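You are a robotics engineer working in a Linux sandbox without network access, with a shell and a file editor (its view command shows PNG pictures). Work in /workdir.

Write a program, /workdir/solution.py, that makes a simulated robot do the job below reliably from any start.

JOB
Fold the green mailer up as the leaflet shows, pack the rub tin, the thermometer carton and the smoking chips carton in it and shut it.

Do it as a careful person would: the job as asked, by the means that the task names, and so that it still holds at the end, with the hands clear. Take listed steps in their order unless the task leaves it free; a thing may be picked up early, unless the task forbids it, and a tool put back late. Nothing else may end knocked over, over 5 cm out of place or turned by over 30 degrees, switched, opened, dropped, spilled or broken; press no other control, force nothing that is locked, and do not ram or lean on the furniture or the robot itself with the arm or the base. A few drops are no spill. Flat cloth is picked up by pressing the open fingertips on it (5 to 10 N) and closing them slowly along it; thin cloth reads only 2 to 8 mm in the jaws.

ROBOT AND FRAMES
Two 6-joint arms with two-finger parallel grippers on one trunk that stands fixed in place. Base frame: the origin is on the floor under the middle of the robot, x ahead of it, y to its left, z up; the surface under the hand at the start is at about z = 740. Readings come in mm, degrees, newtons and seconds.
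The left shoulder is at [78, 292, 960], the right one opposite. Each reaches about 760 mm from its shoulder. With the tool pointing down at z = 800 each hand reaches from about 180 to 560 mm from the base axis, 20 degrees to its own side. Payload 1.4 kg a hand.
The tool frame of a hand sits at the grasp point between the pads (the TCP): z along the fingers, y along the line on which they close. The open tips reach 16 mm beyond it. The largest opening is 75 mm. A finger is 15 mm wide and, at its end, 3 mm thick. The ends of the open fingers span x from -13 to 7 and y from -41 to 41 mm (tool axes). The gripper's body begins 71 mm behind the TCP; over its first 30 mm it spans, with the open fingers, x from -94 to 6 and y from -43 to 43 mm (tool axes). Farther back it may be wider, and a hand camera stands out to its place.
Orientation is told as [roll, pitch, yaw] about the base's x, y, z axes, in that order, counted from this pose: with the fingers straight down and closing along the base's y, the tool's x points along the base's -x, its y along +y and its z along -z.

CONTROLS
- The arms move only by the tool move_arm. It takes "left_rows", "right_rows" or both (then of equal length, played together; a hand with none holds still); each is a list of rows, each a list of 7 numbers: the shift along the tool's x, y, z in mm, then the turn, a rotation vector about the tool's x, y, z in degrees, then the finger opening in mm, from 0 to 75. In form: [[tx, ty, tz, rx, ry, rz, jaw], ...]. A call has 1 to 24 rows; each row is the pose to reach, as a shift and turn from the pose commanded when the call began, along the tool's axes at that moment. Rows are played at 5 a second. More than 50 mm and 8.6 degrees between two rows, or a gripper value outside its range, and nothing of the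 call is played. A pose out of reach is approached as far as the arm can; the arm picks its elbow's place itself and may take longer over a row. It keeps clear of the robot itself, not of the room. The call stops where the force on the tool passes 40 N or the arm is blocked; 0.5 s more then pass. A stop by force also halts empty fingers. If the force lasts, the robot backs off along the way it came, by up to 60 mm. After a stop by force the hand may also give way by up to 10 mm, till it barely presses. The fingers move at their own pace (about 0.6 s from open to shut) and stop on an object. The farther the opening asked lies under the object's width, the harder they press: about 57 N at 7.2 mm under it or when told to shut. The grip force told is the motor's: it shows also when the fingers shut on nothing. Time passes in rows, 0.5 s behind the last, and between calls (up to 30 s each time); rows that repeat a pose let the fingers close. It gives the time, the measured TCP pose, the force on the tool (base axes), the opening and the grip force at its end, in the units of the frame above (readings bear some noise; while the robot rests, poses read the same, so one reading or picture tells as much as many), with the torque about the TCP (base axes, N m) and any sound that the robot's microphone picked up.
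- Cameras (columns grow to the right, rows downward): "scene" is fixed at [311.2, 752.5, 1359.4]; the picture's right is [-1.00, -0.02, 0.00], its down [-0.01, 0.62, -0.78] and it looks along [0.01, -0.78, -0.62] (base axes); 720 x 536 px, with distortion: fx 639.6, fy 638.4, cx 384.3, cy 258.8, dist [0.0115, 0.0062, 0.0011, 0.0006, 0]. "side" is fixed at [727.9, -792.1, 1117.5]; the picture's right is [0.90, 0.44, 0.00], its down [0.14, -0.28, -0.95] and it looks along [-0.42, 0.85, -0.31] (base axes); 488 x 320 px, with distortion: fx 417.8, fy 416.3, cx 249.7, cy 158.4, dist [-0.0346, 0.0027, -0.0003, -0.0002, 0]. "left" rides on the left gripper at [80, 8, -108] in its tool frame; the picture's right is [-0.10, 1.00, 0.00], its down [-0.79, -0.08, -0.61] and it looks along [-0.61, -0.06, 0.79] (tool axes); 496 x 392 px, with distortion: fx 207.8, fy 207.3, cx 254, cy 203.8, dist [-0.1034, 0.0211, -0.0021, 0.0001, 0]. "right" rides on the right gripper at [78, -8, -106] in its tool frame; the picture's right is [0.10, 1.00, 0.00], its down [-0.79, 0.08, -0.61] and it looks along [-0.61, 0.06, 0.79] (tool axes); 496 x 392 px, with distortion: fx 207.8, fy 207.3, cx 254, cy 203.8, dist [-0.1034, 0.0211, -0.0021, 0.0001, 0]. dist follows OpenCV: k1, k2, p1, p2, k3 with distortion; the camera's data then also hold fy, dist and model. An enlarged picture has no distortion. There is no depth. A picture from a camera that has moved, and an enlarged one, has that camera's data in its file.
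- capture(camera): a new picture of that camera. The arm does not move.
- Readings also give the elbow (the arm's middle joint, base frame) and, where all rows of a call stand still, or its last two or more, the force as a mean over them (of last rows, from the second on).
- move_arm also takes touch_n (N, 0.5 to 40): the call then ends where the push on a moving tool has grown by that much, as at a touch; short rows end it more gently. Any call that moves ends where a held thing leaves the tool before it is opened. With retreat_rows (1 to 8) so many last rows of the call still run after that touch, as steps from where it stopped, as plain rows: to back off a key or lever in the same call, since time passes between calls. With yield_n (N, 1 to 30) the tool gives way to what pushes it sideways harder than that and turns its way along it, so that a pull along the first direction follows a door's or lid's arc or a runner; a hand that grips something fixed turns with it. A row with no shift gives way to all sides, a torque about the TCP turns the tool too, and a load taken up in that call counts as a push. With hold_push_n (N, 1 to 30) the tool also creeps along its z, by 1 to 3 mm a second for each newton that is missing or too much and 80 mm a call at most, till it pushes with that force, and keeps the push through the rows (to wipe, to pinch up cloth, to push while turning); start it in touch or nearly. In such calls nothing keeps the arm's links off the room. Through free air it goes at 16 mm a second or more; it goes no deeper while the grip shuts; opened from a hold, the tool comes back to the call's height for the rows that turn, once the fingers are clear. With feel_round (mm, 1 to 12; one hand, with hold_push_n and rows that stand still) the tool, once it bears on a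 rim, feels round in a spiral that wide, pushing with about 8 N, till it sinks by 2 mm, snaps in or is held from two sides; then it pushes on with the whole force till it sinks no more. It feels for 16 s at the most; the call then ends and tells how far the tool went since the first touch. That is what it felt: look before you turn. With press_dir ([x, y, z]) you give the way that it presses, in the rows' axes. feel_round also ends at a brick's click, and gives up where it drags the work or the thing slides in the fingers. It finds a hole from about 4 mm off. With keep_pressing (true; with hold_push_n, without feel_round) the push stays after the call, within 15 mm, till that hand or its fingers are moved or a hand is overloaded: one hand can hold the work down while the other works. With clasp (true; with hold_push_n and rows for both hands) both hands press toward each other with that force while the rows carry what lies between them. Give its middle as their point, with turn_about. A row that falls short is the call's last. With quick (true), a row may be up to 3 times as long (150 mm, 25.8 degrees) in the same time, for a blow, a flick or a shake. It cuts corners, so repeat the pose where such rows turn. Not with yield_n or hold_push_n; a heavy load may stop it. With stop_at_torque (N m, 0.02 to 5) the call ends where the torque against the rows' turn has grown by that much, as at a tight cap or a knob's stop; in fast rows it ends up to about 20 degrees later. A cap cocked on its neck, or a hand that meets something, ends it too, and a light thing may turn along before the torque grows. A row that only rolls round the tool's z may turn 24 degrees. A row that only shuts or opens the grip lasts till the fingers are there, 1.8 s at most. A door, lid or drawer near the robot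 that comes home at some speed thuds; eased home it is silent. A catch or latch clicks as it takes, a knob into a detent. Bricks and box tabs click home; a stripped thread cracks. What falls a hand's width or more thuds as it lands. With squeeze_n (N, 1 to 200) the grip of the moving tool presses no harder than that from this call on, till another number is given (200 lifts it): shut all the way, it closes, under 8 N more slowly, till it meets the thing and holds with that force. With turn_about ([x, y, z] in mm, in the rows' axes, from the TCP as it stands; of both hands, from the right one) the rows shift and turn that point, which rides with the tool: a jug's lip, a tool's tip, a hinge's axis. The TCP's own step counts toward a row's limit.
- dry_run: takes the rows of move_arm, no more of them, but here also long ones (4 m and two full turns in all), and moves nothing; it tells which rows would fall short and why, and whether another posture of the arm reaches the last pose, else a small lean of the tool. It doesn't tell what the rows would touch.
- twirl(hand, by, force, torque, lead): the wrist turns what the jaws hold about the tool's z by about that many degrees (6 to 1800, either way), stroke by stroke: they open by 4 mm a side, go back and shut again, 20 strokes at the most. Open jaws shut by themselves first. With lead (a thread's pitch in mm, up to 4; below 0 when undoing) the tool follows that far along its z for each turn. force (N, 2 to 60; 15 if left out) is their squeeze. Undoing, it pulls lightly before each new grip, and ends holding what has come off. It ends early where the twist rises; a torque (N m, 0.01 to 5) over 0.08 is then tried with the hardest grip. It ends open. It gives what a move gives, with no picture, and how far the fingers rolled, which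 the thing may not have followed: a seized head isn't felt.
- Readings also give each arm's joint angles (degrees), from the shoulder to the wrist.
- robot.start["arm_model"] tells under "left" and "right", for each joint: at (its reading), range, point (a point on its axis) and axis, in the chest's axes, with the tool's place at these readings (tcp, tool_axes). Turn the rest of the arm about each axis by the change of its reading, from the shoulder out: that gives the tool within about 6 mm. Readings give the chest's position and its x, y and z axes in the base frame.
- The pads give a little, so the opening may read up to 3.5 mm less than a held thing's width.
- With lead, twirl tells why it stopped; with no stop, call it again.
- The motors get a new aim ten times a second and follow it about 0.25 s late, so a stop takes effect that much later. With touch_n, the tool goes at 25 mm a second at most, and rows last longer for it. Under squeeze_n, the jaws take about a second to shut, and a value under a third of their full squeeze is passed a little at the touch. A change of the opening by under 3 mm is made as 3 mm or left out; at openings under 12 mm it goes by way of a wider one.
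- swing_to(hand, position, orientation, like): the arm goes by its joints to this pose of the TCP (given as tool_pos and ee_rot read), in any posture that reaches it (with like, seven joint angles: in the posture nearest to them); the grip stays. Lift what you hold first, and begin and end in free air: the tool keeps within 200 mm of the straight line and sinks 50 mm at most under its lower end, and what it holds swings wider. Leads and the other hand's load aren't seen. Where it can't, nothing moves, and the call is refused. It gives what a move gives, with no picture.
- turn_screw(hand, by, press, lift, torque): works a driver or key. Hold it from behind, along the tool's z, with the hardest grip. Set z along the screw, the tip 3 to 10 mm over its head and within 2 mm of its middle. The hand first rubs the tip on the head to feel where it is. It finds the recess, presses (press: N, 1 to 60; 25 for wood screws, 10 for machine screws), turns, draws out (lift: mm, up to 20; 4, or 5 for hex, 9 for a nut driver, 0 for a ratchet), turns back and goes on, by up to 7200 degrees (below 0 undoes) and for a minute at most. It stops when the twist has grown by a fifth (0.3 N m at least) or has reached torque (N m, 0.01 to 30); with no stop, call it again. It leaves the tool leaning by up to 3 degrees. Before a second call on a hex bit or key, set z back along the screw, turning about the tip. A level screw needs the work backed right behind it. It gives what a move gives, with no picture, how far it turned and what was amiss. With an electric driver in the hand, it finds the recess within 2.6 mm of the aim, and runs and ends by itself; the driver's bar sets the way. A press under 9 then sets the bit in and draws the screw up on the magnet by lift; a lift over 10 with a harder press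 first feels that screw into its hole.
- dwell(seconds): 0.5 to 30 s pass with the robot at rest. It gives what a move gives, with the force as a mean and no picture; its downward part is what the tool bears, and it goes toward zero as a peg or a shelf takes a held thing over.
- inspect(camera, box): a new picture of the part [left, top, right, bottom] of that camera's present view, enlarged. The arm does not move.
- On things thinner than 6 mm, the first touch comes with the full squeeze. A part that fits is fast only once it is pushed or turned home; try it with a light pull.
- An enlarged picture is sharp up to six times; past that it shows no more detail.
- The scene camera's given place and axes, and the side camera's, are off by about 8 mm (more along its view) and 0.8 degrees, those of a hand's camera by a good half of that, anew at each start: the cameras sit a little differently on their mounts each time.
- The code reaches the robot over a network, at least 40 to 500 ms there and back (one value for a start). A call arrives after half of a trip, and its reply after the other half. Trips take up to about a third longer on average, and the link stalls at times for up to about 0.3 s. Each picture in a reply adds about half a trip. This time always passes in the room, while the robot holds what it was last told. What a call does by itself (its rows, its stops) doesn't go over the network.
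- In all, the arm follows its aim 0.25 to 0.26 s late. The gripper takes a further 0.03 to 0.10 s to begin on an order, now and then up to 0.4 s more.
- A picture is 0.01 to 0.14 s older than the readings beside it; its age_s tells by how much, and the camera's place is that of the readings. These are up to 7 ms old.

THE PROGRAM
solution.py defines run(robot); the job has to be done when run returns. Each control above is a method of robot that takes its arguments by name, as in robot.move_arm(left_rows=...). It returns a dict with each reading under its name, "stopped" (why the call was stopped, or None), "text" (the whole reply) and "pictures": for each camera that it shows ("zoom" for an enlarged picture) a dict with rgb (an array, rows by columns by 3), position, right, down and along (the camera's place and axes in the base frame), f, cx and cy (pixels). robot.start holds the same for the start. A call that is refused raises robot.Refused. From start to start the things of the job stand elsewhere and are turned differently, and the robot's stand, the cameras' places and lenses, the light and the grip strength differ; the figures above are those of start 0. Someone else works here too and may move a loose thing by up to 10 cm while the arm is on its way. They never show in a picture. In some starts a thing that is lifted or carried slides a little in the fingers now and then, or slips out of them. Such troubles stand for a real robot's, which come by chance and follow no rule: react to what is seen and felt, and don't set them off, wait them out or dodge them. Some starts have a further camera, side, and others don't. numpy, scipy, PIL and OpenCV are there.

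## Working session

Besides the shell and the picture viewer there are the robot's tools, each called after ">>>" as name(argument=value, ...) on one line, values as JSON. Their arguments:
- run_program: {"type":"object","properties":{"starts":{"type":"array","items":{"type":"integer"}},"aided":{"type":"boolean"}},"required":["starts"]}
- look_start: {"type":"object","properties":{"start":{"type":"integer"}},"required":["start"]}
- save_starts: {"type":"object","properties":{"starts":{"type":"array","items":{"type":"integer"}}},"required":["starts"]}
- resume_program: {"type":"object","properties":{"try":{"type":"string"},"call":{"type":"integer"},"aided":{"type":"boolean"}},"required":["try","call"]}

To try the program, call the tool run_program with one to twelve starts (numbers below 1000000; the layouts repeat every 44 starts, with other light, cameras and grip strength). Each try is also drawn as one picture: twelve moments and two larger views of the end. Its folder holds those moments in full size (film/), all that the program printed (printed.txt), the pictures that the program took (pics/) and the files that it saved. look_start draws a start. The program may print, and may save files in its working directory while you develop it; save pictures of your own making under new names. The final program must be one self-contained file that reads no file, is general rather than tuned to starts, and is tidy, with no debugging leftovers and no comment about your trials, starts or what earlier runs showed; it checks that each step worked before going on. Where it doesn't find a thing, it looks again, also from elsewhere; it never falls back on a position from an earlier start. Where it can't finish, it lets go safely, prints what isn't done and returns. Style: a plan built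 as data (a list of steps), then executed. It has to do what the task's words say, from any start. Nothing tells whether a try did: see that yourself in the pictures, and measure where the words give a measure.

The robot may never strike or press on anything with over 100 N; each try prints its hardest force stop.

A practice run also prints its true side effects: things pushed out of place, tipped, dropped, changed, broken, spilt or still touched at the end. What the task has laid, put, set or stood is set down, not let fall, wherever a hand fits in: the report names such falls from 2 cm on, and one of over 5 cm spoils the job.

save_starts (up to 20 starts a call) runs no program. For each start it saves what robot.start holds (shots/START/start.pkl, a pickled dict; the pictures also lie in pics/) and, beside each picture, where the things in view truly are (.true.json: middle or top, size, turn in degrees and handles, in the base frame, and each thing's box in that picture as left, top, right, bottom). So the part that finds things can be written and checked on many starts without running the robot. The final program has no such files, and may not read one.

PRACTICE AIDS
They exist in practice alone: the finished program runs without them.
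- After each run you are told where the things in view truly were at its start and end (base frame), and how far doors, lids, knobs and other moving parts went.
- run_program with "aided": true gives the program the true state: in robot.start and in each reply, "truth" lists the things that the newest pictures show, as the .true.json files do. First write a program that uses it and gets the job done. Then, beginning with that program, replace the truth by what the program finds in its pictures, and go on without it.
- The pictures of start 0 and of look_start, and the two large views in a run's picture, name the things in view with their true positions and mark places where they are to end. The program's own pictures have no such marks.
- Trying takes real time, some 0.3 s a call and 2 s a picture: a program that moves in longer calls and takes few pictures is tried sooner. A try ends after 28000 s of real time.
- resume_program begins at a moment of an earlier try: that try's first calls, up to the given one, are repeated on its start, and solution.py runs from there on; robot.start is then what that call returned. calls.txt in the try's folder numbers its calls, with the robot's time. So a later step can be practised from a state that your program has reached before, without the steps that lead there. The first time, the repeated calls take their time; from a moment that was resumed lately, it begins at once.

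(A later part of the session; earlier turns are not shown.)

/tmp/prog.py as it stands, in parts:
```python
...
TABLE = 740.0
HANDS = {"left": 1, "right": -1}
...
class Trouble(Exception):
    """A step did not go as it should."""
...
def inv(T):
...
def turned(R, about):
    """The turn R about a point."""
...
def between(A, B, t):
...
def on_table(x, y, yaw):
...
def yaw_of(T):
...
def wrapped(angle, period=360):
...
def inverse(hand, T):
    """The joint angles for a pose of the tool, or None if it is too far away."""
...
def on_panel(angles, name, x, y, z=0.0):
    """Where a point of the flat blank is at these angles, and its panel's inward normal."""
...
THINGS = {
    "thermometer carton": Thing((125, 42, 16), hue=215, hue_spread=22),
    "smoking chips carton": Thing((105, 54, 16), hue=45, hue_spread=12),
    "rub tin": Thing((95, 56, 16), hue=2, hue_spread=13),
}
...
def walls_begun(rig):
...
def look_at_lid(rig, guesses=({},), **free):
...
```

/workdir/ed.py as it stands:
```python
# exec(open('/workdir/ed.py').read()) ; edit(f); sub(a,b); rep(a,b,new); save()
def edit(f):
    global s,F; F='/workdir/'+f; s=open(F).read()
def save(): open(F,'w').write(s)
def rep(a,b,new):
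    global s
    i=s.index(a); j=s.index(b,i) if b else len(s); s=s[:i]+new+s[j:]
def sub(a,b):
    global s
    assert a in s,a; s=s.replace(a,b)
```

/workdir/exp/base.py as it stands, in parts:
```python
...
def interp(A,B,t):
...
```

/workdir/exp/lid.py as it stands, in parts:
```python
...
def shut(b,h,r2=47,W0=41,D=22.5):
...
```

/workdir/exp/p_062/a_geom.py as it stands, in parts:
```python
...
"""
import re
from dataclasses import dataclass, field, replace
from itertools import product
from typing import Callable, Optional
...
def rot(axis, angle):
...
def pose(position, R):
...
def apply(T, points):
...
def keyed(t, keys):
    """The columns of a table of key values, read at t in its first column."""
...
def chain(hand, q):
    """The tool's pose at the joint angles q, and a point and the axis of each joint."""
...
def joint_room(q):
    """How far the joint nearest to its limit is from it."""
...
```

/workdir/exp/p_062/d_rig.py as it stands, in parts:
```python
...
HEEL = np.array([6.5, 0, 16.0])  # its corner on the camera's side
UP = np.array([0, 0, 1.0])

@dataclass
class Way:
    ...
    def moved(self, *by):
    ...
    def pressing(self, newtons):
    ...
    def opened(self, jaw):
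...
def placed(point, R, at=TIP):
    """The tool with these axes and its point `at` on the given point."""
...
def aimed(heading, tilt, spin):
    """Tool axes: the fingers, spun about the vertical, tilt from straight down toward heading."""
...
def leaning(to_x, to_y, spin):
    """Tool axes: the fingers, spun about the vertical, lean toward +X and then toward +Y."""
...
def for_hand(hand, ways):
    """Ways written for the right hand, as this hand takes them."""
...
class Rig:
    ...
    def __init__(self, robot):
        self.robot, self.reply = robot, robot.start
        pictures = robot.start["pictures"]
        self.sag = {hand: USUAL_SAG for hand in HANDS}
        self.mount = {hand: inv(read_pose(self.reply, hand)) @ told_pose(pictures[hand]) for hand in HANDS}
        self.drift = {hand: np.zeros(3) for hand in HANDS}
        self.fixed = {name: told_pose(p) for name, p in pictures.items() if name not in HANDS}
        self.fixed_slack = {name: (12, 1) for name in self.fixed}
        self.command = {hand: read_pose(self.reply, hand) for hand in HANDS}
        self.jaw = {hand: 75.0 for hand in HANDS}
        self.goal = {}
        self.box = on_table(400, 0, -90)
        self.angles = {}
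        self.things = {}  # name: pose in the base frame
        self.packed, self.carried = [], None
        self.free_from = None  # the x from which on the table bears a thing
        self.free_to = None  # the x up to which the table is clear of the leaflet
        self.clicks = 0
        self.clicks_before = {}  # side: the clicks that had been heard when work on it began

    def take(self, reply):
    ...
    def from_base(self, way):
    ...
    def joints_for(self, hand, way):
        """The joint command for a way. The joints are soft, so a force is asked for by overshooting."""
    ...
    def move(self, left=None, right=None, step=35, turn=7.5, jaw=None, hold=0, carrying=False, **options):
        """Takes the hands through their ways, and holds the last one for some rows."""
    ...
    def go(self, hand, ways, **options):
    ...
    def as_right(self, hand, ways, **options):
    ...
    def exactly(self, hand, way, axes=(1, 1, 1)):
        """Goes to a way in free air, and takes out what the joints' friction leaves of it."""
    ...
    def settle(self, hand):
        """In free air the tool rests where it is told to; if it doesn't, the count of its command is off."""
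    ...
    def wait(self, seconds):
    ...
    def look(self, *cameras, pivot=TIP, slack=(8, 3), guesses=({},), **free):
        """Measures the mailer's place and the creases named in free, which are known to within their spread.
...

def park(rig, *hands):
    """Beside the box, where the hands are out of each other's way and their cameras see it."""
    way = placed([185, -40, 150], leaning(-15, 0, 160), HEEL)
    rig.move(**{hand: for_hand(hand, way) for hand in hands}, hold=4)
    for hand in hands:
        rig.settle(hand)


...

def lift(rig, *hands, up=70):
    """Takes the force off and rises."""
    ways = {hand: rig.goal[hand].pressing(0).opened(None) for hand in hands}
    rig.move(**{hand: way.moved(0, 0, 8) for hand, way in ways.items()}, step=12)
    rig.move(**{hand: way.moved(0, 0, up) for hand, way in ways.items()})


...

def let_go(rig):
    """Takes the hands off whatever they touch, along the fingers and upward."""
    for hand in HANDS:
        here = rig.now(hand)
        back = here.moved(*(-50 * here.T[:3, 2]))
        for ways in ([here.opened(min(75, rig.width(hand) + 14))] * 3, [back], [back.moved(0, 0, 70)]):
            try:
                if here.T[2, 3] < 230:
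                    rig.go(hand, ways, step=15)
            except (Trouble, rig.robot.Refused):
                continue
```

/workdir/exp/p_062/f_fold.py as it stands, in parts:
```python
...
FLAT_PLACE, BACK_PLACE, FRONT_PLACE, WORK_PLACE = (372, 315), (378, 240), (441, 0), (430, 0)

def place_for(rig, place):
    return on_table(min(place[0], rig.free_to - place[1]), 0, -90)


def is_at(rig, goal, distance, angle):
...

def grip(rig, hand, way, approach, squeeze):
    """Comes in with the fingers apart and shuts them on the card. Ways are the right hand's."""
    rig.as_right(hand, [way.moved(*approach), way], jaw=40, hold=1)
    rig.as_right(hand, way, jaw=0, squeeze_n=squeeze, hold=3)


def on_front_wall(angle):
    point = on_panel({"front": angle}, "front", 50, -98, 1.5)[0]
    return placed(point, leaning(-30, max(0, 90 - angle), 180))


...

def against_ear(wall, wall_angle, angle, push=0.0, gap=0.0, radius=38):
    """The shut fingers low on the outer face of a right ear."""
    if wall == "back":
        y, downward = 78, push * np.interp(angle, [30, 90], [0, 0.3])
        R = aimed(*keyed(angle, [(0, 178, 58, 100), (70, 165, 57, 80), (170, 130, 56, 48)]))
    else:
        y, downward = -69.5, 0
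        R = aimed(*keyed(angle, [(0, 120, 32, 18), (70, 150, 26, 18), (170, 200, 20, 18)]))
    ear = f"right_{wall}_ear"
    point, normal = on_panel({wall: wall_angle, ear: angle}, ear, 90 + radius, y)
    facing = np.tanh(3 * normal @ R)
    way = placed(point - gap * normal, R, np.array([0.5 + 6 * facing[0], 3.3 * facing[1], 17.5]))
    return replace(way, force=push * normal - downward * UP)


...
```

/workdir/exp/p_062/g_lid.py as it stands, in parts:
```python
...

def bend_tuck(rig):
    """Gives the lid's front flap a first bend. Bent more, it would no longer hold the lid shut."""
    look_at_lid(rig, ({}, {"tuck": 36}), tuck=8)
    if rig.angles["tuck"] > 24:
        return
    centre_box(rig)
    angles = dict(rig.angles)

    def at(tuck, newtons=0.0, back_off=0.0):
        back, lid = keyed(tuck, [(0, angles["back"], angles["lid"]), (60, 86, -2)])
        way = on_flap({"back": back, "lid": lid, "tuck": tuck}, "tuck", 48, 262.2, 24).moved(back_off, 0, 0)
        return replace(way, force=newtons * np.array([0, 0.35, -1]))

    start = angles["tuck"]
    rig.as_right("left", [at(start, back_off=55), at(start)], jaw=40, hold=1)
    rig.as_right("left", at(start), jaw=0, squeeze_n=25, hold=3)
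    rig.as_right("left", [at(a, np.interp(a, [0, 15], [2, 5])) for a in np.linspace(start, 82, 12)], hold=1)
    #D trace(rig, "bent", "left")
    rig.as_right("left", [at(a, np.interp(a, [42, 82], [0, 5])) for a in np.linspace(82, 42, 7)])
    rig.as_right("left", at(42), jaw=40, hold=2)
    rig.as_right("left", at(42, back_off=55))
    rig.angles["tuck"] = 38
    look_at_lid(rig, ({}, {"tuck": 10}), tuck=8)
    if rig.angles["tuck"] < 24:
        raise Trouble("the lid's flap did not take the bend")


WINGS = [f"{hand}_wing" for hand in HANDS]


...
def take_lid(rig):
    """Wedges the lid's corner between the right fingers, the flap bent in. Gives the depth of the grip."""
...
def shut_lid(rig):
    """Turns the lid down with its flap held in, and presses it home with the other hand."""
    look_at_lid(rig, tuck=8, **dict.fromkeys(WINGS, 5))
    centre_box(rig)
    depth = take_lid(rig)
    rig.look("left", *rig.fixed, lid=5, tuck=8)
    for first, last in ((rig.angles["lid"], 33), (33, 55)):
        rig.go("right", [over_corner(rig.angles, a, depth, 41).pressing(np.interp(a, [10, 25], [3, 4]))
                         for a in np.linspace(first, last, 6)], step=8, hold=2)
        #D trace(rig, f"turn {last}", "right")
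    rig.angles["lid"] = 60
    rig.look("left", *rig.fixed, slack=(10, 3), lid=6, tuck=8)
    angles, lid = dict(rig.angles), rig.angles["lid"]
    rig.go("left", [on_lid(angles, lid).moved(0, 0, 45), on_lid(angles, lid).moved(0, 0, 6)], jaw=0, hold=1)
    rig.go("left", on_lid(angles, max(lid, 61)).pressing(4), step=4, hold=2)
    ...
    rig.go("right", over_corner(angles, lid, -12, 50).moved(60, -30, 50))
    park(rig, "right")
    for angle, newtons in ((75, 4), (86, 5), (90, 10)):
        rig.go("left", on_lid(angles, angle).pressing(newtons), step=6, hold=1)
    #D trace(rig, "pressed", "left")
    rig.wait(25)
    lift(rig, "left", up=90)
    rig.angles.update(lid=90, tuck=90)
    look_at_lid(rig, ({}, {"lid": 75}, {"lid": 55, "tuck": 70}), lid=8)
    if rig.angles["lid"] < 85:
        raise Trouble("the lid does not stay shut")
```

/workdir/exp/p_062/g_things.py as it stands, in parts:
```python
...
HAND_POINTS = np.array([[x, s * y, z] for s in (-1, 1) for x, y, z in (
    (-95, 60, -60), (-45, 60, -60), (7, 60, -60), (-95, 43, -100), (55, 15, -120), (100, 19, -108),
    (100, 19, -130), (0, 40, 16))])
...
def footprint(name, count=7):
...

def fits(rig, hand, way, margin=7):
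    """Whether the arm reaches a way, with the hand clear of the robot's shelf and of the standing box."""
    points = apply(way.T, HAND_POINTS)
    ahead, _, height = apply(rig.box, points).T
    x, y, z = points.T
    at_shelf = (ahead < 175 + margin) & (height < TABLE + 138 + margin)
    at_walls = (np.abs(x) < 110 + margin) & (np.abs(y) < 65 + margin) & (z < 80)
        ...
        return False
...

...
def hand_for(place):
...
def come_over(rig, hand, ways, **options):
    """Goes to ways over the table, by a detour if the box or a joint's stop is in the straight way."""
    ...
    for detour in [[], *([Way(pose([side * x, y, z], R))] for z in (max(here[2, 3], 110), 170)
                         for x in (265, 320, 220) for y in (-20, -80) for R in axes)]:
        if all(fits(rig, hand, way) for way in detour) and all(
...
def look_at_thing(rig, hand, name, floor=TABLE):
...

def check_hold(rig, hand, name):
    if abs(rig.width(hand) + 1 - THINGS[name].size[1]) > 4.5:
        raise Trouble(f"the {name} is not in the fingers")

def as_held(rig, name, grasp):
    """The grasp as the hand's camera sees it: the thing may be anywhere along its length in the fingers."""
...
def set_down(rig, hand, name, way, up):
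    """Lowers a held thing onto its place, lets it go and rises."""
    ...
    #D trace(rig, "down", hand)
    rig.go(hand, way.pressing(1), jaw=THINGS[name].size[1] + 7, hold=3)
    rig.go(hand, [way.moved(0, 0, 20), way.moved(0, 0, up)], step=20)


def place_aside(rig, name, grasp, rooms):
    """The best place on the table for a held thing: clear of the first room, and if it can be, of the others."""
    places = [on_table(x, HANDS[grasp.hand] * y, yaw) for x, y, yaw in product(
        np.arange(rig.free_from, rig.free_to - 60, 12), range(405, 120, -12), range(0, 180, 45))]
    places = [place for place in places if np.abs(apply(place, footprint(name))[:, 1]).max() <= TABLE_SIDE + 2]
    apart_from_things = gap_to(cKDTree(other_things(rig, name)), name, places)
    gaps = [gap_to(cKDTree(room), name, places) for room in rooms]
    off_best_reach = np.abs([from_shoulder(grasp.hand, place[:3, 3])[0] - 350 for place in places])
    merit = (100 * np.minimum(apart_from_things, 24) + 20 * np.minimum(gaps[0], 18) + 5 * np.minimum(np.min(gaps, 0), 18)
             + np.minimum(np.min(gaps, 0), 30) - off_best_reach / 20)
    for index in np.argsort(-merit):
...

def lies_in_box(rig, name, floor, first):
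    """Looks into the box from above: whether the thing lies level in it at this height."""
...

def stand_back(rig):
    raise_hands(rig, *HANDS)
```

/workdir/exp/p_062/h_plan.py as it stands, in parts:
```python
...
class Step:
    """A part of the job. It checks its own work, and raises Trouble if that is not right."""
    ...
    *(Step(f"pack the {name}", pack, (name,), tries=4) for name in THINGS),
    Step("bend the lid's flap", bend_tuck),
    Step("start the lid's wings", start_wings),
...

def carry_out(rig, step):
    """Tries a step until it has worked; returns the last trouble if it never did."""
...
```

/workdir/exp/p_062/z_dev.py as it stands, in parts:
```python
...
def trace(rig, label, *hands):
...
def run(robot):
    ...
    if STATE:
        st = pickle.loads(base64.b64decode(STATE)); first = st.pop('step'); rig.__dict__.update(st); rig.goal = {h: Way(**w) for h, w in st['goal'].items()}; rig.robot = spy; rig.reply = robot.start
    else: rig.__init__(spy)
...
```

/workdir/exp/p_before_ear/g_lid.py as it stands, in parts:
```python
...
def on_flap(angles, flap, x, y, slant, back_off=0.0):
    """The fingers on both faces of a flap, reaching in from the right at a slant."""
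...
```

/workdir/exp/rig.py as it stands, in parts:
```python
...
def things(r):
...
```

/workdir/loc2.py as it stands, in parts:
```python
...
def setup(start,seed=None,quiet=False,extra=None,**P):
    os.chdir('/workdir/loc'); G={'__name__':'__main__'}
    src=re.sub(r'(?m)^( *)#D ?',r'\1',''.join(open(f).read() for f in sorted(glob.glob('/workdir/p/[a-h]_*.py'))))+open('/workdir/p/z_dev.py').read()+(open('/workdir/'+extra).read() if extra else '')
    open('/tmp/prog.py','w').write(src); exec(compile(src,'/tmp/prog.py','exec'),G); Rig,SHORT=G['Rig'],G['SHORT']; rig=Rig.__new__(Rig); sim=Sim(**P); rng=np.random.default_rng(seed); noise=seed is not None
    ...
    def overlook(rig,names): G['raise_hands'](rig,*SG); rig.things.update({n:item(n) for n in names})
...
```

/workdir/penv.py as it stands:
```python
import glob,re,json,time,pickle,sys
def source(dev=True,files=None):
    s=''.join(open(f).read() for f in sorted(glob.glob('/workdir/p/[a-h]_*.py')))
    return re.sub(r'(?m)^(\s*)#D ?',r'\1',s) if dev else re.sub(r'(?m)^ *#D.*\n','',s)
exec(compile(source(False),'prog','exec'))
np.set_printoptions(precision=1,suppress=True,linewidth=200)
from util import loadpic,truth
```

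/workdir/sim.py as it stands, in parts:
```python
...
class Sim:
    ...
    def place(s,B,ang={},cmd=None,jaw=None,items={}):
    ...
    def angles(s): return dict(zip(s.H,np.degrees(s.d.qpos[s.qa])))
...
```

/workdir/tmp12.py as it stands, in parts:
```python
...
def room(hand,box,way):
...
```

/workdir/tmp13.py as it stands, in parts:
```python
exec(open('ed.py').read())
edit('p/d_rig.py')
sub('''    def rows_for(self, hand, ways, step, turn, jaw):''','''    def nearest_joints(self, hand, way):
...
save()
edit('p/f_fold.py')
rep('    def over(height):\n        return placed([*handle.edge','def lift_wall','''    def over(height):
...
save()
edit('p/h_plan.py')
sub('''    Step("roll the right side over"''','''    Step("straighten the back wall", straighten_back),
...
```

```bash
cd /workdir && python3 - <<'E'
exec(open('ed.py').read())
edit('p/f_fold.py')
sub('''def place_for(rig, place):
    return on_table(min(place[0], rig.free_to - place[1]), 0, -90)
''','''def place_for(rig, place, turn=0):
    return on_table(min(place[0], rig.free_to - place[1]), 0, turn - 90)
''')
rep('def on_front_wall(angle):','def against_ear','''def on_front_wall(rig, angle):
    """Once there are things in the box, the fingers stay above them."""
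    point = on_panel({"front": angle}, "front", 50, -105 if rig.packed else -98, 1.5)[0]
    return placed(point, leaning(-30, max(0, 90 - angle), 180))


def clamp_front(rig, hand, newtons, turn=0):
    """Grips the front wall upright, brings the box to the working place by it, and holds it down."""
    way, upright = on_front_wall(rig, rig.angles["front"]), on_front_wall(rig, 90)
    rig.as_right(hand, [way.moved(0, 0, 60), way], jaw=28 if rig.packed else 40, hold=1)
    rig.as_right(hand, way, jaw=0, squeeze_n=25, hold=3)
    rig.as_right(hand, upright, step=6)
    rig.angles["front"] = 90
    if not is_at(rig, place_for(rig, WORK_PLACE, turn), 8, 2.5):
        start, rig.box = rig.box, place_for(rig, WORK_PLACE, turn)
        way = for_hand(hand, upright)
        rig.go(hand, [replace(way, T=inv(rig.box) @ between(start, rig.box, t) @ way.T) for t in (0.25, 0.5, 0.75, 1)],
               step=10, turn=3, hold=2)
    rig.as_right(hand, upright.pressing(newtons), step=6, hold=1)


def unclamp(rig, hand):
    here = rig.now(hand)
    rig.go(hand, [rig.goal[hand].pressing(0)], step=8)
    rig.go(hand, rig.goal[hand], jaw=24 if rig.packed else 30, hold=2)
    rig.go(hand, rig.goal[hand].moved(*(-45 * here.T[:3, 2] + 35 * UP)))
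    park(rig, hand)


def centre_box(rig, turn=0):
    """Brings the box to the working place, turned to the left by this angle, unless it is there."""
    for _ in range(5):
        if is_at(rig, place_for(rig, WORK_PLACE, turn), 18, 5):
            return
        now = turn_of(rig.box)
        goal = 0 if now * turn < 0 and abs(now) > 15 else turn
        hand = "left" if now + goal > 15 else "right"
        park(rig, *HANDS)
        clamp_front(rig, hand, 0, goal)
        unclamp(rig, hand)
        look_at_lid(rig, front=3)
    raise Trouble("the box does not slide to its place")


''')
rep('def grip(rig, hand, way, approach, squeeze):','def on_front_wall','')
save()
edit('p/d_rig.py')
rep('def park(rig, *hands):','def lift(rig','''def turn_of(box):
    """By how much the box is turned to the left from facing the robot."""
    return wrapped(yaw_of(box) + 90)


def raise_hands(rig, *hands, tilt=0):
    """High over the table's sides, from where the cameras overlook it."""
    rig.move(**{hand: rig.from_base(placed([320 + 2 * tilt, 230 * HANDS[hand], TABLE + 250], aimed(0, tilt, 0)))
                for hand in hands}, hold=4, step=45)
    for hand in hands:
        rig.settle(hand)


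def park(rig, *hands):
    """Beside the box, where the hands are out of each other's way and their cameras see it; above it if it is turned."""
    if abs(turn_of(rig.box)) > 15:
        raise_hands(rig, *hands)
        return
    way = placed([185, -40, 150], leaning(-15, 0, 160), HEEL)
    rig.move(**{hand: for_hand(hand, way) for hand in hands}, hold=4)
    for hand in hands:
        rig.settle(hand)


''')
sub('''        self.packed, self.carried = [], None
''','''        self.packed = []
        self.begun = None  # the thing on its way into the box
        self.held = None  # the name of the thing in the fingers, and the grasp on it
''')
save()
E
grep -n "grip(rig" p/*.py; grep -n "carried\b" p/*.py loc2.py
```

```text
p/g_things.py:261:    if rig.carried != name or not lies_in_box(rig, name, floor, "right"):
p/g_things.py:263:        if rig.carried == name:
p/g_things.py:266:        rig.carried = name
loc2.py:11:        rig.__dict__.update(sag={h:np.zeros(6) for h in SG},drift={h:np.zeros(3) for h in SG},fixed={'scene':0},command=dict(cmd),jaw=jaw,goal={},box=B,angles={n:np.ravel(A[s])[0] for n,s in SHORT.items() if s in A},things={},packed=[],carried=None,free_from=360,free_to=free,clicks=0,clicks_before={})
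```

```bash
cd /workdir && python3 - <<'E'
exec(open('ed.py').read())
edit('p/g_things.py')
rep('def fits(rig, hand, way, margin=7):','@dataclass','''def wrist_motor(hand, q):
    """Points round the end of the motor that stands out from the wrist, away from the shoulder."""
    origin, axis = chain(hand, q)[1][4]
    out = axis * HANDS[hand]
    return np.array([origin + 105 * out + 37 * rot(out, a) @ chain(hand, q)[1][3][1] for a in range(0, 360, 90)])


def fits(rig, hand, way, margin=7):
    """Whether the arm reaches a way, with the hand clear of the robot's shelf and of the standing box."""
    q = rig.joints_for(hand, way)
    if joint_room(q) <= margin:
        return False
    points = np.vstack([apply(way.T, HAND_POINTS), apply(inv(rig.box), wrist_motor(hand, q))])
    ahead, _, height = apply(rig.box, points).T
    x, y, z = points.T
    at_shelf = (ahead < 175 + margin) & (height < TABLE + 138 + margin)
    at_walls = (np.abs(x) < 110 + margin) & (np.abs(y) < 65 + margin) & (z < 80)
    at_lid = (np.abs(x) < 150 + margin) & (np.abs(y - 60) < 25 + margin) & (z < 250)
    return not (at_shelf.any() or walls_begun(rig) and (at_walls | at_lid).any())


''')
sub('for y in (-20, -80) for R in axes','for y in (-20, -80, 40) for R in axes')
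sub('''    check_hold(rig, hand, name)
    rig.go(hand, [grasp.at(rig, place, 10), grasp.at(rig, place, 40)]''','''    check_hold(rig, hand, name)
    rig.held = name, grasp
    rig.go(hand, [grasp.at(rig, place, 10), grasp.at(rig, place, 40)]''')
sub('''    rig.go(hand, way.pressing(1), jaw=THINGS[name].size[1] + 7, hold=3)
    rig.go(hand, [way.moved(0, 0, 20), way.moved(0, 0, up)], step=20)
''','''    rig.go(hand, way.pressing(1), jaw=THINGS[name].size[1] + 7, hold=3)
    rig.held = None
    rig.go(hand, [way.moved(0, 0, 20), way.moved(0, 0, up)], step=20)


def put_back(rig):
    """Returns a thing that is still in the fingers to where it was taken from."""
    (name, grasp), rig.held = rig.held, None
    check_hold(rig, grasp.hand, name)
    here = rig.now(grasp.hand)
    rig.go(grasp.hand, here.moved(0, 0, max(0, 105 - here.T[2, 3])), step=15, carrying=True)
    come_over(rig, grasp.hand, [grasp.at(rig, rig.things[name], up) for up in (95, 40)], step=25, turn=6, carrying=True)
    set_down(rig, grasp.hand, name, grasp.at(rig, rig.things[name]), 60)
''')
rep('def lies_in_box','def stand_back','''def lies_in_box(rig, name, floor):
    """Looks into the box from above: whether the thing lies level in it at this height."""
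    hand, axes = "left" if turn_of(rig.box) > 0 else "right", leaning(-5, 6, 180)
    beside, place = placed([170, -40, 150], axes, HEEL), None
    if rig.now(hand).T[2, 3] > 200:
        rig.as_right(hand, beside)
    for point in ([0, -20, 115], [25, -25, 150]):
        if place is None:
            rig.as_right(hand, [placed(point, axes, HEEL), placed(point, axes, HEEL).opened(75)], hold=3)
            place = look_at_thing(rig, hand, name, TABLE + floor)
    rig.as_right(hand, beside)
    park(rig, hand)
    return place is not None and (np.abs(apply(inv(rig.box) @ place, footprint(name))[:, :2]) < [88, 52]).all()


def lay_in_box(rig, name, floor):
    """The box is turned so that the arm comes in along the lid, which its wrist would meet otherwise."""
    hand = hand_for(rig.things[name])
    centre_box(rig, 38 * HANDS[hand])
    grasp = take(rig, name)
    if grasp.hand != hand:
        raise Trouble(f"the {name} has changed sides")

    def over(x, y, z):
        R = rot("x", 6) @ rot("z", 180 * ((hand == "right") != grasp.turned_round))
        return grasp.at(rig, rig.box @ pose([-HANDS[hand] * x, y, z], R))

    rig.go(hand, rig.goal[hand].moved(0, 0, 55), step=25, carrying=True)
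    come_over(rig, hand, [over(170, -30, 95), over(130, -25, 95)], step=25, turn=6, hold=3, carrying=True)
    grasp = as_held(rig, name, grasp)
    rig.look(*HANDS, slack=(10, 3), back=2, lid=3)
    rig.go(hand, over(0, -12, 92), step=25, carrying=True)
    rig.exactly(hand, over(0, 4, 80), axes=(1, 1, 0))
    correction = rig.goal[hand].T[:3, 3] - over(0, 4, 80).T[:3, 3]
    set_down(rig, hand, name, over(0, 4, floor + 1).moved(*correction), 85 - floor)


def pack(rig, name):
    """Lays a thing in the box, on those that are there."""
    floor = 3 + sum(THINGS[below].size[2] for below in rig.packed)
    again, rig.begun = rig.begun == name, name
    look_at_lid(rig)
    if not (again and lies_in_box(rig, name, floor)):
        if again:
            overlook(rig, [name])
        lay_in_box(rig, name, floor)
        if not lies_in_box(rig, name, floor):
            raise Trouble(f"the {name} does not lie in the box")
    rig.packed.append(name)


def face_box(rig):
    look_at_lid(rig)
    centre_box(rig)


''')
save()
edit('p/h_plan.py')
sub('''    Step("bend the lid's flap", bend_tuck),''','''    Step("turn the box back", face_box),
    Step("bend the lid's flap", bend_tuck),''')
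sub('''            let_go(rig)
    return trouble''','''            recover(rig)
    return trouble''')
sub('''def carry_out(rig, step):''','''def recover(rig):
    """Frees the hands after a trouble, without letting anything fall."""
    if rig.held:
        with suppress(Trouble, rig.robot.Refused):
            put_back(rig)
    let_go(rig)


def carry_out(rig, step):''')
save()
edit('p/a_geom.py')
sub('import re\n','import re\nfrom contextlib import suppress\n')
save()
edit('p/d_rig.py')
sub('''            try:
                if here.T[2, 3] < 230:
                    rig.go(hand, ways, step=15)
            except (Trouble, rig.robot.Refused):
                continue
''','''            with suppress(Trouble, rig.robot.Refused):
                if here.T[2, 3] < 230:
                    rig.go(hand, ways, step=15)
''')
save()
edit('p/g_lid.py')
rep('def bend_tuck(rig):','WINGS =','''def bend_tuck(rig):
    """Gives the lid's front flap a first bend. Bent more, it would no longer hold the lid shut."""
    look_at_lid(rig, ({}, {"tuck": 45}), tuck=8)
    if rig.angles["tuck"] > 38:
        return
    centre_box(rig)
    angles = dict(rig.angles)

    def at(tuck, newtons=0.0, back_off=0.0):
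        back, lid = keyed(tuck, [(0, angles["back"], angles["lid"]), (60, 86, -2)])
        way = on_flap({"back": back, "lid": lid, "tuck": tuck}, "tuck", 48, 262.2, 14).moved(back_off, 0, 0)
        return replace(way, force=newtons * np.array([0, 0.35, -1]))

    start = angles["tuck"]
    rig.as_right("left", [at(start, back_off=55), at(start)], jaw=40, hold=1)
    rig.as_right("left", at(start), jaw=0, squeeze_n=25, hold=3)
    rig.as_right("left", [at(a, np.interp(a, [0, 15], [2, 5])) for a in np.linspace(start, 98, 14)], hold=1)
    rig.wait(25)
    #D trace(rig, "bent", "left")
    rig.as_right("left", [at(a, np.interp(a, [55, 98], [0, 5])) for a in np.linspace(98, 55, 7)])
    rig.as_right("left", at(55), jaw=40, hold=2)
    rig.as_right("left", at(55, back_off=55))
    rig.angles["tuck"] = 52
    look_at_lid(rig, ({}, {"tuck": 30}, {"tuck": 10}), tuck=8)
    if rig.angles["tuck"] <= 38:
        raise Trouble("the lid's flap did not take the bend")


''')
sub('''    look_at_lid(rig, tuck=8, **dict.fromkeys(WINGS, 5))
    centre_box(rig)
    depth = take_lid(rig)
    rig.look("left", *rig.fixed, lid=5, tuck=8)
''','''    look_at_lid(rig, ({}, *({"lid": lid, "tuck": 55} for lid in (0, 18, 40))), lid=6, tuck=8,
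                **dict.fromkeys(WINGS, 5))
    centre_box(rig)
    depth = take_lid(rig)
    rig.look("left", *rig.fixed, guesses=({}, {"lid": 28, "tuck": 85}, {"lid": 42, "tuck": 68}), lid=5, tuck=8)
    if rig.angles["tuck"] < 95:
        raise Trouble("the lid's flap slipped from the fingers")
''')
sub('''    look_at_lid(rig, ({}, {"lid": 75}, {"lid": 55, "tuck": 70}), lid=8)''',
'''    look_at_lid(rig, ({}, {"lid": 75}, *({"lid": lid, "tuck": 55} for lid in (80, 55, 35))), lid=8, tuck=8)''')
save()
edit('p/z_dev.py')
sub("first = st.pop('step'); rig.__dict__.update(st)","first = st.pop('step'); rig.__dict__.update(dict(begun=None, held=None), **st)")
save()
edit('loc2.py'); sub('carried=None','begun=None,held=None'); save()
E
BOX="x=430,y=0,yaw=-90,free=800,fw=90,bw=90,rfe=90,rbe=90,lfe=90,lbe=90,row=90,rwt=90,riw=90,low=90,lwt=90,liw=90,rlw=-4,llw=-4"; echo $BOX > box.txt; time python3 loc2.py "$BOX,items=[(560,-330,10),(380,390,80),(570,300,20)]" 18 26 2>&1 | cut -c1-200
```

```text
## 18 pack the thermometer carton t=1 {x=430 yaw=-90 fw=90 bw=90 rfe=90 rbe=90 rlw=-4 row=90 rwt=90 riw=90 lfe=90 lbe=90 llw=-4 low=90 lwt=90 liw=90}
  gripped r 184,298,8 e 0,0,0 F -1,1,0 w42 {x=433 y=-2 yaw=-128} <Rhousing|tf:2>
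  down r 7,3,12 e 2,0,1 F 0,0,3 w42 {x=431 y=0} <shelf|thermometer:5>
## 19 pack the smoking chips carton t=59 {} <Rroot+|fw:.5>
  gripped l -334,197,8 e 0,0,1 F 0,0,0 w54 {x=428 yaw=-52} <Lhousing|tf:.4>
  down l -7,3,27 e -2,0,1 F 1,0,3 w54 {x=426 y=-2}
## 20 pack the rub tin t=135 {y=-4} <Lroot+|l:1>
  gripped l -157,293,8 e 0,0,0 F 1,1,0 w56 {x=423}
  down l -7,2,43 e -2,-1,0 F 1,0,3 w56 {x=419 y=-8} <rub|shelf:4>
## 21 turn the box back t=170 {x=416} <Lroot+|l:.7>
## 22 bend the lid's flap t=192 {x=426 y=0 yaw=-90}
  tilted left 2 -48,27,170
  bent l -53,32,166 e -5,5,-5 F -1,-1,5 w3 {x=465 y=5 l=13 tf=77}
  tilted left 2 -48,27,170
## 23 start the lid's wings t=234 {x=444 y=1 l=0 tf=39}
  bent l -80,8,122 e -1,-2,-3 F -4,-1,1 w2 r 79,8,121 e 0,-2,-4 F 4,-1,1 w2 {x=446 tf=35 rlw=93 llw=94} <bw|rub:1 Lhousing|Rhousing:4>
## 24 fold the lid's wings t=256 {x=443 rlw=47 llw=47} <Lhousing|Rhousing:5>
  wings l -50,42,117 e -9,4,-1 F -5,-1,1 w14 r 48,40,119 e 7,2,1 F 5,-1,1 w14 {x=441 rlw=162 llw=163} <bw|thermometer:.5 bw|rub:.3 bw|smoking:.5>
## 25 shut the lid t=278 {rlw=89 llw=89} <bw|thermometer:.3>
  push r 1,-8,161 e 1,-6,3 F 2,-4,4 w60 {x=438 l=8 tf=96} <bw|smoking:.5 bw|thermometer:.4 bw|rub:.7>
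  wedge 26 r 0,36,148 e 0,-10,1 F 2,-4,5 w41 {l=10 tf=117} <bw|smoking:1>
  turn 33 r 1,1,124 e 1,-13,-12 F 0,-1,5 w41 {yaw=-92 l=44 tf=115}
  turn 55 r 1,-15,103 e 1,-8,-14 F -1,0,4 w41 {x=440 l=65}
  second l -47,-13,107 e 1,-3,0 F 0,0,5 w-0 {x=444 y=-4}
  let go l -49,-11,106 e -1,-2,-1 F 0,0,5 w0 {y=-2 fw=85 tf=103}
  pressed l -50,-17,77 e -2,0,-1 F 0,0,11 w-0 {x=447 l=86 tf=93} <llw|thermometer:10 bw|thermometer:9 bw|smoking:.4 llw|smoking:.9>
## 26 take the hands away t=344 {x=440 y=-0 yaw=-95} <bw|thermometer:10 llw|thermometer:11 llw|smoking:1 llw|rub:.5 rub|tf:1>
END {x=433 yaw=-96 fw=86 bw=91 l=85 tf=94 rfe=90 rbe=90 rlw=89 row=89 rwt=90 riw=89 lfe=90 lbe=90 llw=88 low=89 lwt=90 liw=90} <rub|tf:.6 llw|smoking:.3 bw|thermometer:1>
real 83 sim 347
real	1m23.864s
user	1m22.476s
sys	0m0.084s
```

```bash
cd /workdir && for s in 26 20 2 10 39; do echo $s $(grep -h "  held" runs/062_start$s/log.txt | awk '{print $2}' | tr '\n' ' '); grep -h -A1 "  down" runs/062_start$s/log.txt | grep near | cut -c1-120; done; grep -h "slid\|slip" runs/0[4-6]*/printed.txt 2>/dev/null | head; ls runs/062_start26 | head -50 | tr '\n' ' '
```

```text
26 2,2,-1 1,1,-1 1,4,1 1,4,0 1,0,0 3,0,0 2,0,1 4,0,-2
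  near the 4.5 -3,4,3 {x=443 y=-7 l=-1 the=447,2,751,90,0}
  near rub 1.9 -3,-2,0 {tilt=0 rub=454,-15,783,90,0}
20 1,2,0 1,2,0 2,1,0 3,0,-1 2,3,0 3,2,-2
  near smo 2.3 6,-5,-1 {x=435 y=6 l=-2 the=457,24,751,-90,0 smo=439,2,767,-88,0}
  near rub 2.8 7,-8,-2 {tilt=0 the=457,24,751,-90,0 smo=439,2,767,-87,0 rub=449,-5,783,92,0}
2 2,0,0 2,4,-1 1,2,1 2,2,0 None 2,0,0 2,4,1 3,3,1
  near the 3.1 8,5,1 {x=419 y=-11 tilt=0 l=-2 the=431,-6,751,-90,0}
  near rub 2.1 11,-2,-1 {tilt=0 rub=427,-16,783,-88,0}
10 2,2,-2 2,1,0 2,2,0 1,3,0 None 3,1,-1 1,2,-1 3,1,-1
  near the 3.3 -2,0,1 {x=422 y=-4 tilt=0 l=-1 the=430,3,751,-89,0}
  near rub 2.3 2,-6,0 {yaw=-87 l=-1 rub=426,-15,783,92,0}
39 1,2,0 4,0,-1 1,1,0 1,1,0 None 3,-1,0
  near smo 1.9 -3,-1,-1 {x=438 y=8 yaw=-90 tilt=0 bw=89 the=438,18,751,-74,0 smo=458,-13,767,92,0}
calls.txt film film.png log.txt pics printed.txt solution.py step0.pkl step1.pkl step10.pkl step11.pkl step12.pkl step13.pkl step14.pkl step15.pkl step16.pkl step17.pkl step18.pkl step19.pkl step19r.pkl step2.pkl step20.pkl step21.pkl step22.pkl step23.pkl step24.pkl step25.pkl step3.pkl step4.pkl step5.pkl step6.pkl step7.pkl step8.pkl step9.pkl 
```

```bash
cd /workdir && cat > tmp22.py <<'E'
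exec(open('tmp12.py').read().split('for wall,flap')[0])
def cyl(hand,q):
    T,J=chain(hand,q); p,a=J[4]; a=a*HANDS[hand]; u=J[3][1]
    return np.array([p+a*d+37*rot(a,t)@u for d in (40,72,105) for t in range(0,360,20)])
for bx in (410,430,450):
  box=on_table(bx,0,-90)
  for slant in (22,10,35):
    o=[]
    for w,b in ((0,0),(60,0),(80,0),(94,0),(46,50)):
        way=on_flap({'back':90,'right_wing':w},'right_wing',122,176,slant,b); q=inverse('right',box@way.T)
        o.append((w,round(cyl('right',q)[:,1].max()),room('right',box,way)))
    print(bx,slant,o)
E
python3 tmp22.py; grep -h "meet the other" runs/06[0-2]*/log.txt | cut -c1-220
```

```text
410 22 [(0, -231, '20J5/z80/x418'), (60, -124, '23J3/z80/x289'), (80, -50, '28J3/z80/x270'), (94, 8, '37J3/z80/x268'), (46, -201, '19J3/z99/x282')]
410 10 [(0, -255, '8J5/z50/x418'), (60, -143, '7J4/z50/x300'), (80, -67, '13J4/z50/x283'), (94, -8, '25J4/z50/x281'), (46, -223, '10J4/z58/x284')]
410 35 [(0, -195, '34J5/z116/x418'), (60, -100, '35J3/z116/x283'), (80, -36, '39J3/z116/x264'), (94, 14, '47J3/z116/x262'), (46, -170, '33J3/z144/x281')]
430 22 [(0, -231, '20J5/z80/x438'), (60, -125, '27J3/z80/x309'), (80, -52, '31J3/z80/x290'), (94, 5, '40J3/z80/x288'), (46, -202, '23J3/z99/x302')]
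430 10 [(0, -255, '8J5/z50/x438'), (60, -143, '10J4/z50/x320'), (80, -68, '15J4/z50/x303'), (94, -10, '25J4/z50/x301'), (46, -223, '12J4/z58/x304')]
430 35 [(0, -196, '34J5/z116/x438'), (60, -102, '39J3/z116/x303'), (80, -38, '43J3/z116/x284'), (94, 11, '51J3/z116/x282'), (46, -171, '38J3/z144/x301')]
450 22 [(0, -231, '20J5/z80/x458'), (60, -126, '32J3/z80/x329'), (80, -54, '35J3/z80/x310'), (94, 2, '43J3/z80/x308'), (46, -203, '28J3/z99/x322')]
450 10 [(0, -255, '8J5/z50/x458'), (60, -144, '13J4/z50/x340'), (80, -69, '16J4/z50/x323'), (94, -11, '26J4/z50/x321'), (46, -224, '15J4/z58/x324')]
450 35 [(0, -196, '34J5/z116/x458'), (60, -103, '44J3/z116/x323'), (80, -40, '47J3/z116/x304'), (94, 9, '54J5/z116/x302'), (46, -172, '42J3/z144/x321')]
  STOP left hand out of reach, approached as far as the arm can: row 2 (row 2: the arm would meet the other arm; short by 8.0 mm and 1.0 degrees)
  STOP left hand out of reach, approached as far as the arm can: row 1 (row 1: the arm would meet the other arm; short by 8.0 mm and 1.0 degrees)
  STOP left hand out of reach, approached as far as the arm can: row 1 (row 1: the arm would meet the other arm; short by 10.0 mm and 2.0 degrees)
  TROUBLE left hand out of reach, approached as far as the arm can: row 1 (row 1: the arm would meet the other arm; short by 10.0 mm and 2.0 degrees) {y=-5 smo=443,-8,767,-89,0}
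  STOP right hand out of reach, approached as far as the arm can: row 8 (row 8: the arm would meet the other arm; short by 18.0 mm and 1.0 degrees)
  TROUBLE right hand out of reach, approached as far as the arm can: row 8 (row 8: the arm would meet the other arm; short by 18.0 mm and 1.0 degrees) {}
  STOP right hand out of reach, approached as far as the arm can: row 7 (row 7: the arm would meet the other arm; short by 6.0 mm and 1.0 degrees)
  STOP right hand out of reach, approached as far as the arm can: row 6 (row 6: the arm would meet the other arm; short by 4.0 mm and 0.0 degrees)
  STOP left hand out of reach, approached as far as the arm can: row 6 (row 6: the arm would meet the other arm; short by 4.0 mm and 0.0 degrees)
```

```bash
cd /workdir && for s in 26 20 2 10; do awk '/^## 22 /,/^## 24 /' runs/062_start$s/log.txt | grep -E "bent|look|wings" | cut -c1-175 | sed 's/ smo=.*//; s/ rub=.*//' | tail -n +3; done | head -40
```

```text
  bent l -81,11,127 e -2,-2,1 F -1,1,0 w3 r 82,13,124 e 3,0,-2 F 0,0,0 w2 {rlw=94 llw=92}
  look lrss 1314/13 e -7,1,0 d 0,1,0 1,-1,1 -1,0,-1 -2,0,-1 bw=88 l=3!-1 tf=41 llw=43 rlw=49 {x=441 rlw=47 llw=46}
## 23 fold the lid's wings t=1096.5 {}
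  look lrss 1315/11 e -6,2,0 d 0,0,-1 1,-1,1 -1,0,-1 -1,0,-1 bw=87 l=3!-1 tf=41 llw=42!46 rlw=50 {}
  look lr 626/45 e -8,4,0 d -1,2,-2 1,-2,-3 l=3!-1 llw=49 rlw=52!47 {}
  wings l -41,38,119 e 1,-3,2 F -1,-1,0 w12 r 42,38,115 e 1,-3,-3 F 1,-1,0 w12 {x=439 rlw=168 llw=167
  look lrss 1453/8 e -8,2,1 d 1,1,-1 1,-1,0 -2,0,-2 -2,0,-1 bw=88 l=3!-1 tf=40 llw=90!95 rlw=95 {x=441 rlw=96 llw=95}
  bent l -80,15,126 e 0,0,1 F -1,1,0 w2 r 81,12,124 e 1,-2,-2 F 1,1,0 w2 {x=438 rlw=93 llw=93 l=1}
  look lrss 1001/11 e 3,-3,0 d 1,1,0 0,-1,0 -1,0,0 -1,0,-2 bw=87 l=5!0 tf=38 llw=45 rlw=47 {x=436 rlw=47 llw=46 bw=90}
## 23 fold the lid's wings t=1106.5 {}
  look lrss 1009/5 e 4,-4,0 d 1,0,0 0,0,0 -1,0,0 -1,0,-1 bw=87 l=5!0 tf=38 llw=44 rlw=46 {}
  look lr 750/15 e 4,-4,-1 d 0,2,-1 0,-2,-4 l=5!0 llw=50 rlw=50 {}
  wings l -43,37,116 e -2,-2,-1 F -1,-1,0 w13 r 44,36,115 e 2,-3,-2 F 1,-2,1 w12 {rlw=167 llw=165}
  look lrss 1056/10 e 3,-4,-1 d 1,1,0 0,-1,0 -2,0,0 -1,0,-2 bw=87 l=5!-1 tf=38 llw=90!95 rlw=92!96 {rlw=96 llw=95 l=-1}
  bent l -81,11,127 e -2,-3,0 F -1,2,0 w2 r 80,14,124 e 1,-1,-3 F 1,0,0 w2 {x=424 bw=90 rlw=93 llw=92}
  look lrss 995/10 e 6,1,0 d 1,0,1 0,-1,0 -2,2,-1 -1,0,-1 bw=88 l=3!-1 tf=36 llw=44 rlw=48 {x=422 rlw=47 llw=46}
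## 23 fold the lid's wings t=1198.8 {}
  look lrss 994/7 e 6,1,0 d 1,0,1 0,-1,0 -2,2,-2 -1,0,-1 bw=88 l=3!-1 tf=36 llw=43 rlw=48 {}
  look lr 817/14 e 6,1,0 d 1,2,0 -1,-2,-4 l=3!-1 llw=49 rlw=50 {}
  wings l -43,38,118 e -2,-2,0 F -2,0,0 w13 r 42,39,117 e 1,-1,-1 F 1,-1,0 w13 {rlw=167 llw=164}
  look lrss 1019/9 e 5,3,0 d 1,0,1 1,-1,0 -2,3,-2 -2,0,-1 bw=87 l=5!-1 tf=35!39 llw=92 rlw=96 {x=424 y=-14 rlw=96 llw=94}
  bent l -82,11,124 e -3,-4,-2 F 0,0,0 w3 r 80,15,124 e 1,-1,-2 F 1,2,0 w2 {y=-7 yaw=-85 rlw=95 l=0 llw=90
  look lrss 1215/10 e -2,-2,0 d 1,0,-1 0,0,0 -1,1,-1 -1,0,-1 bw=87 l=5!-0 tf=38 llw=46 rlw=51 {rlw=48 llw=44}
## 23 fold the lid's wings t=1088.4 {}
  look lrss 1234/13 e -2,-3,0 d 1,0,-1 0,0,0 -2,0,-1 -1,0,-1 bw=87 l=5!-0 tf=39 llw=45 rlw=53!48 {}
  look lr 747/22 e -2,-1,0 d -1,0,-3 1,0,-2 l=6!-0 llw=47 rlw=54!48 {}
  wings l -41,35,117 e 0,-5,0 F -1,-1,0 w13 r 43,38,112 e 2,-2,-5 F 1,-1,0 w13 {rlw=167 llw=165
  look lrss 1213/5 e -4,-3,0 d 1,1,0 1,-1,0 -3,0,-1 -2,1,-2 bw=87 l=7!-1 tf=36 llw=93 rlw=89!96 {rlw=96 l=-1 llw=95}
```

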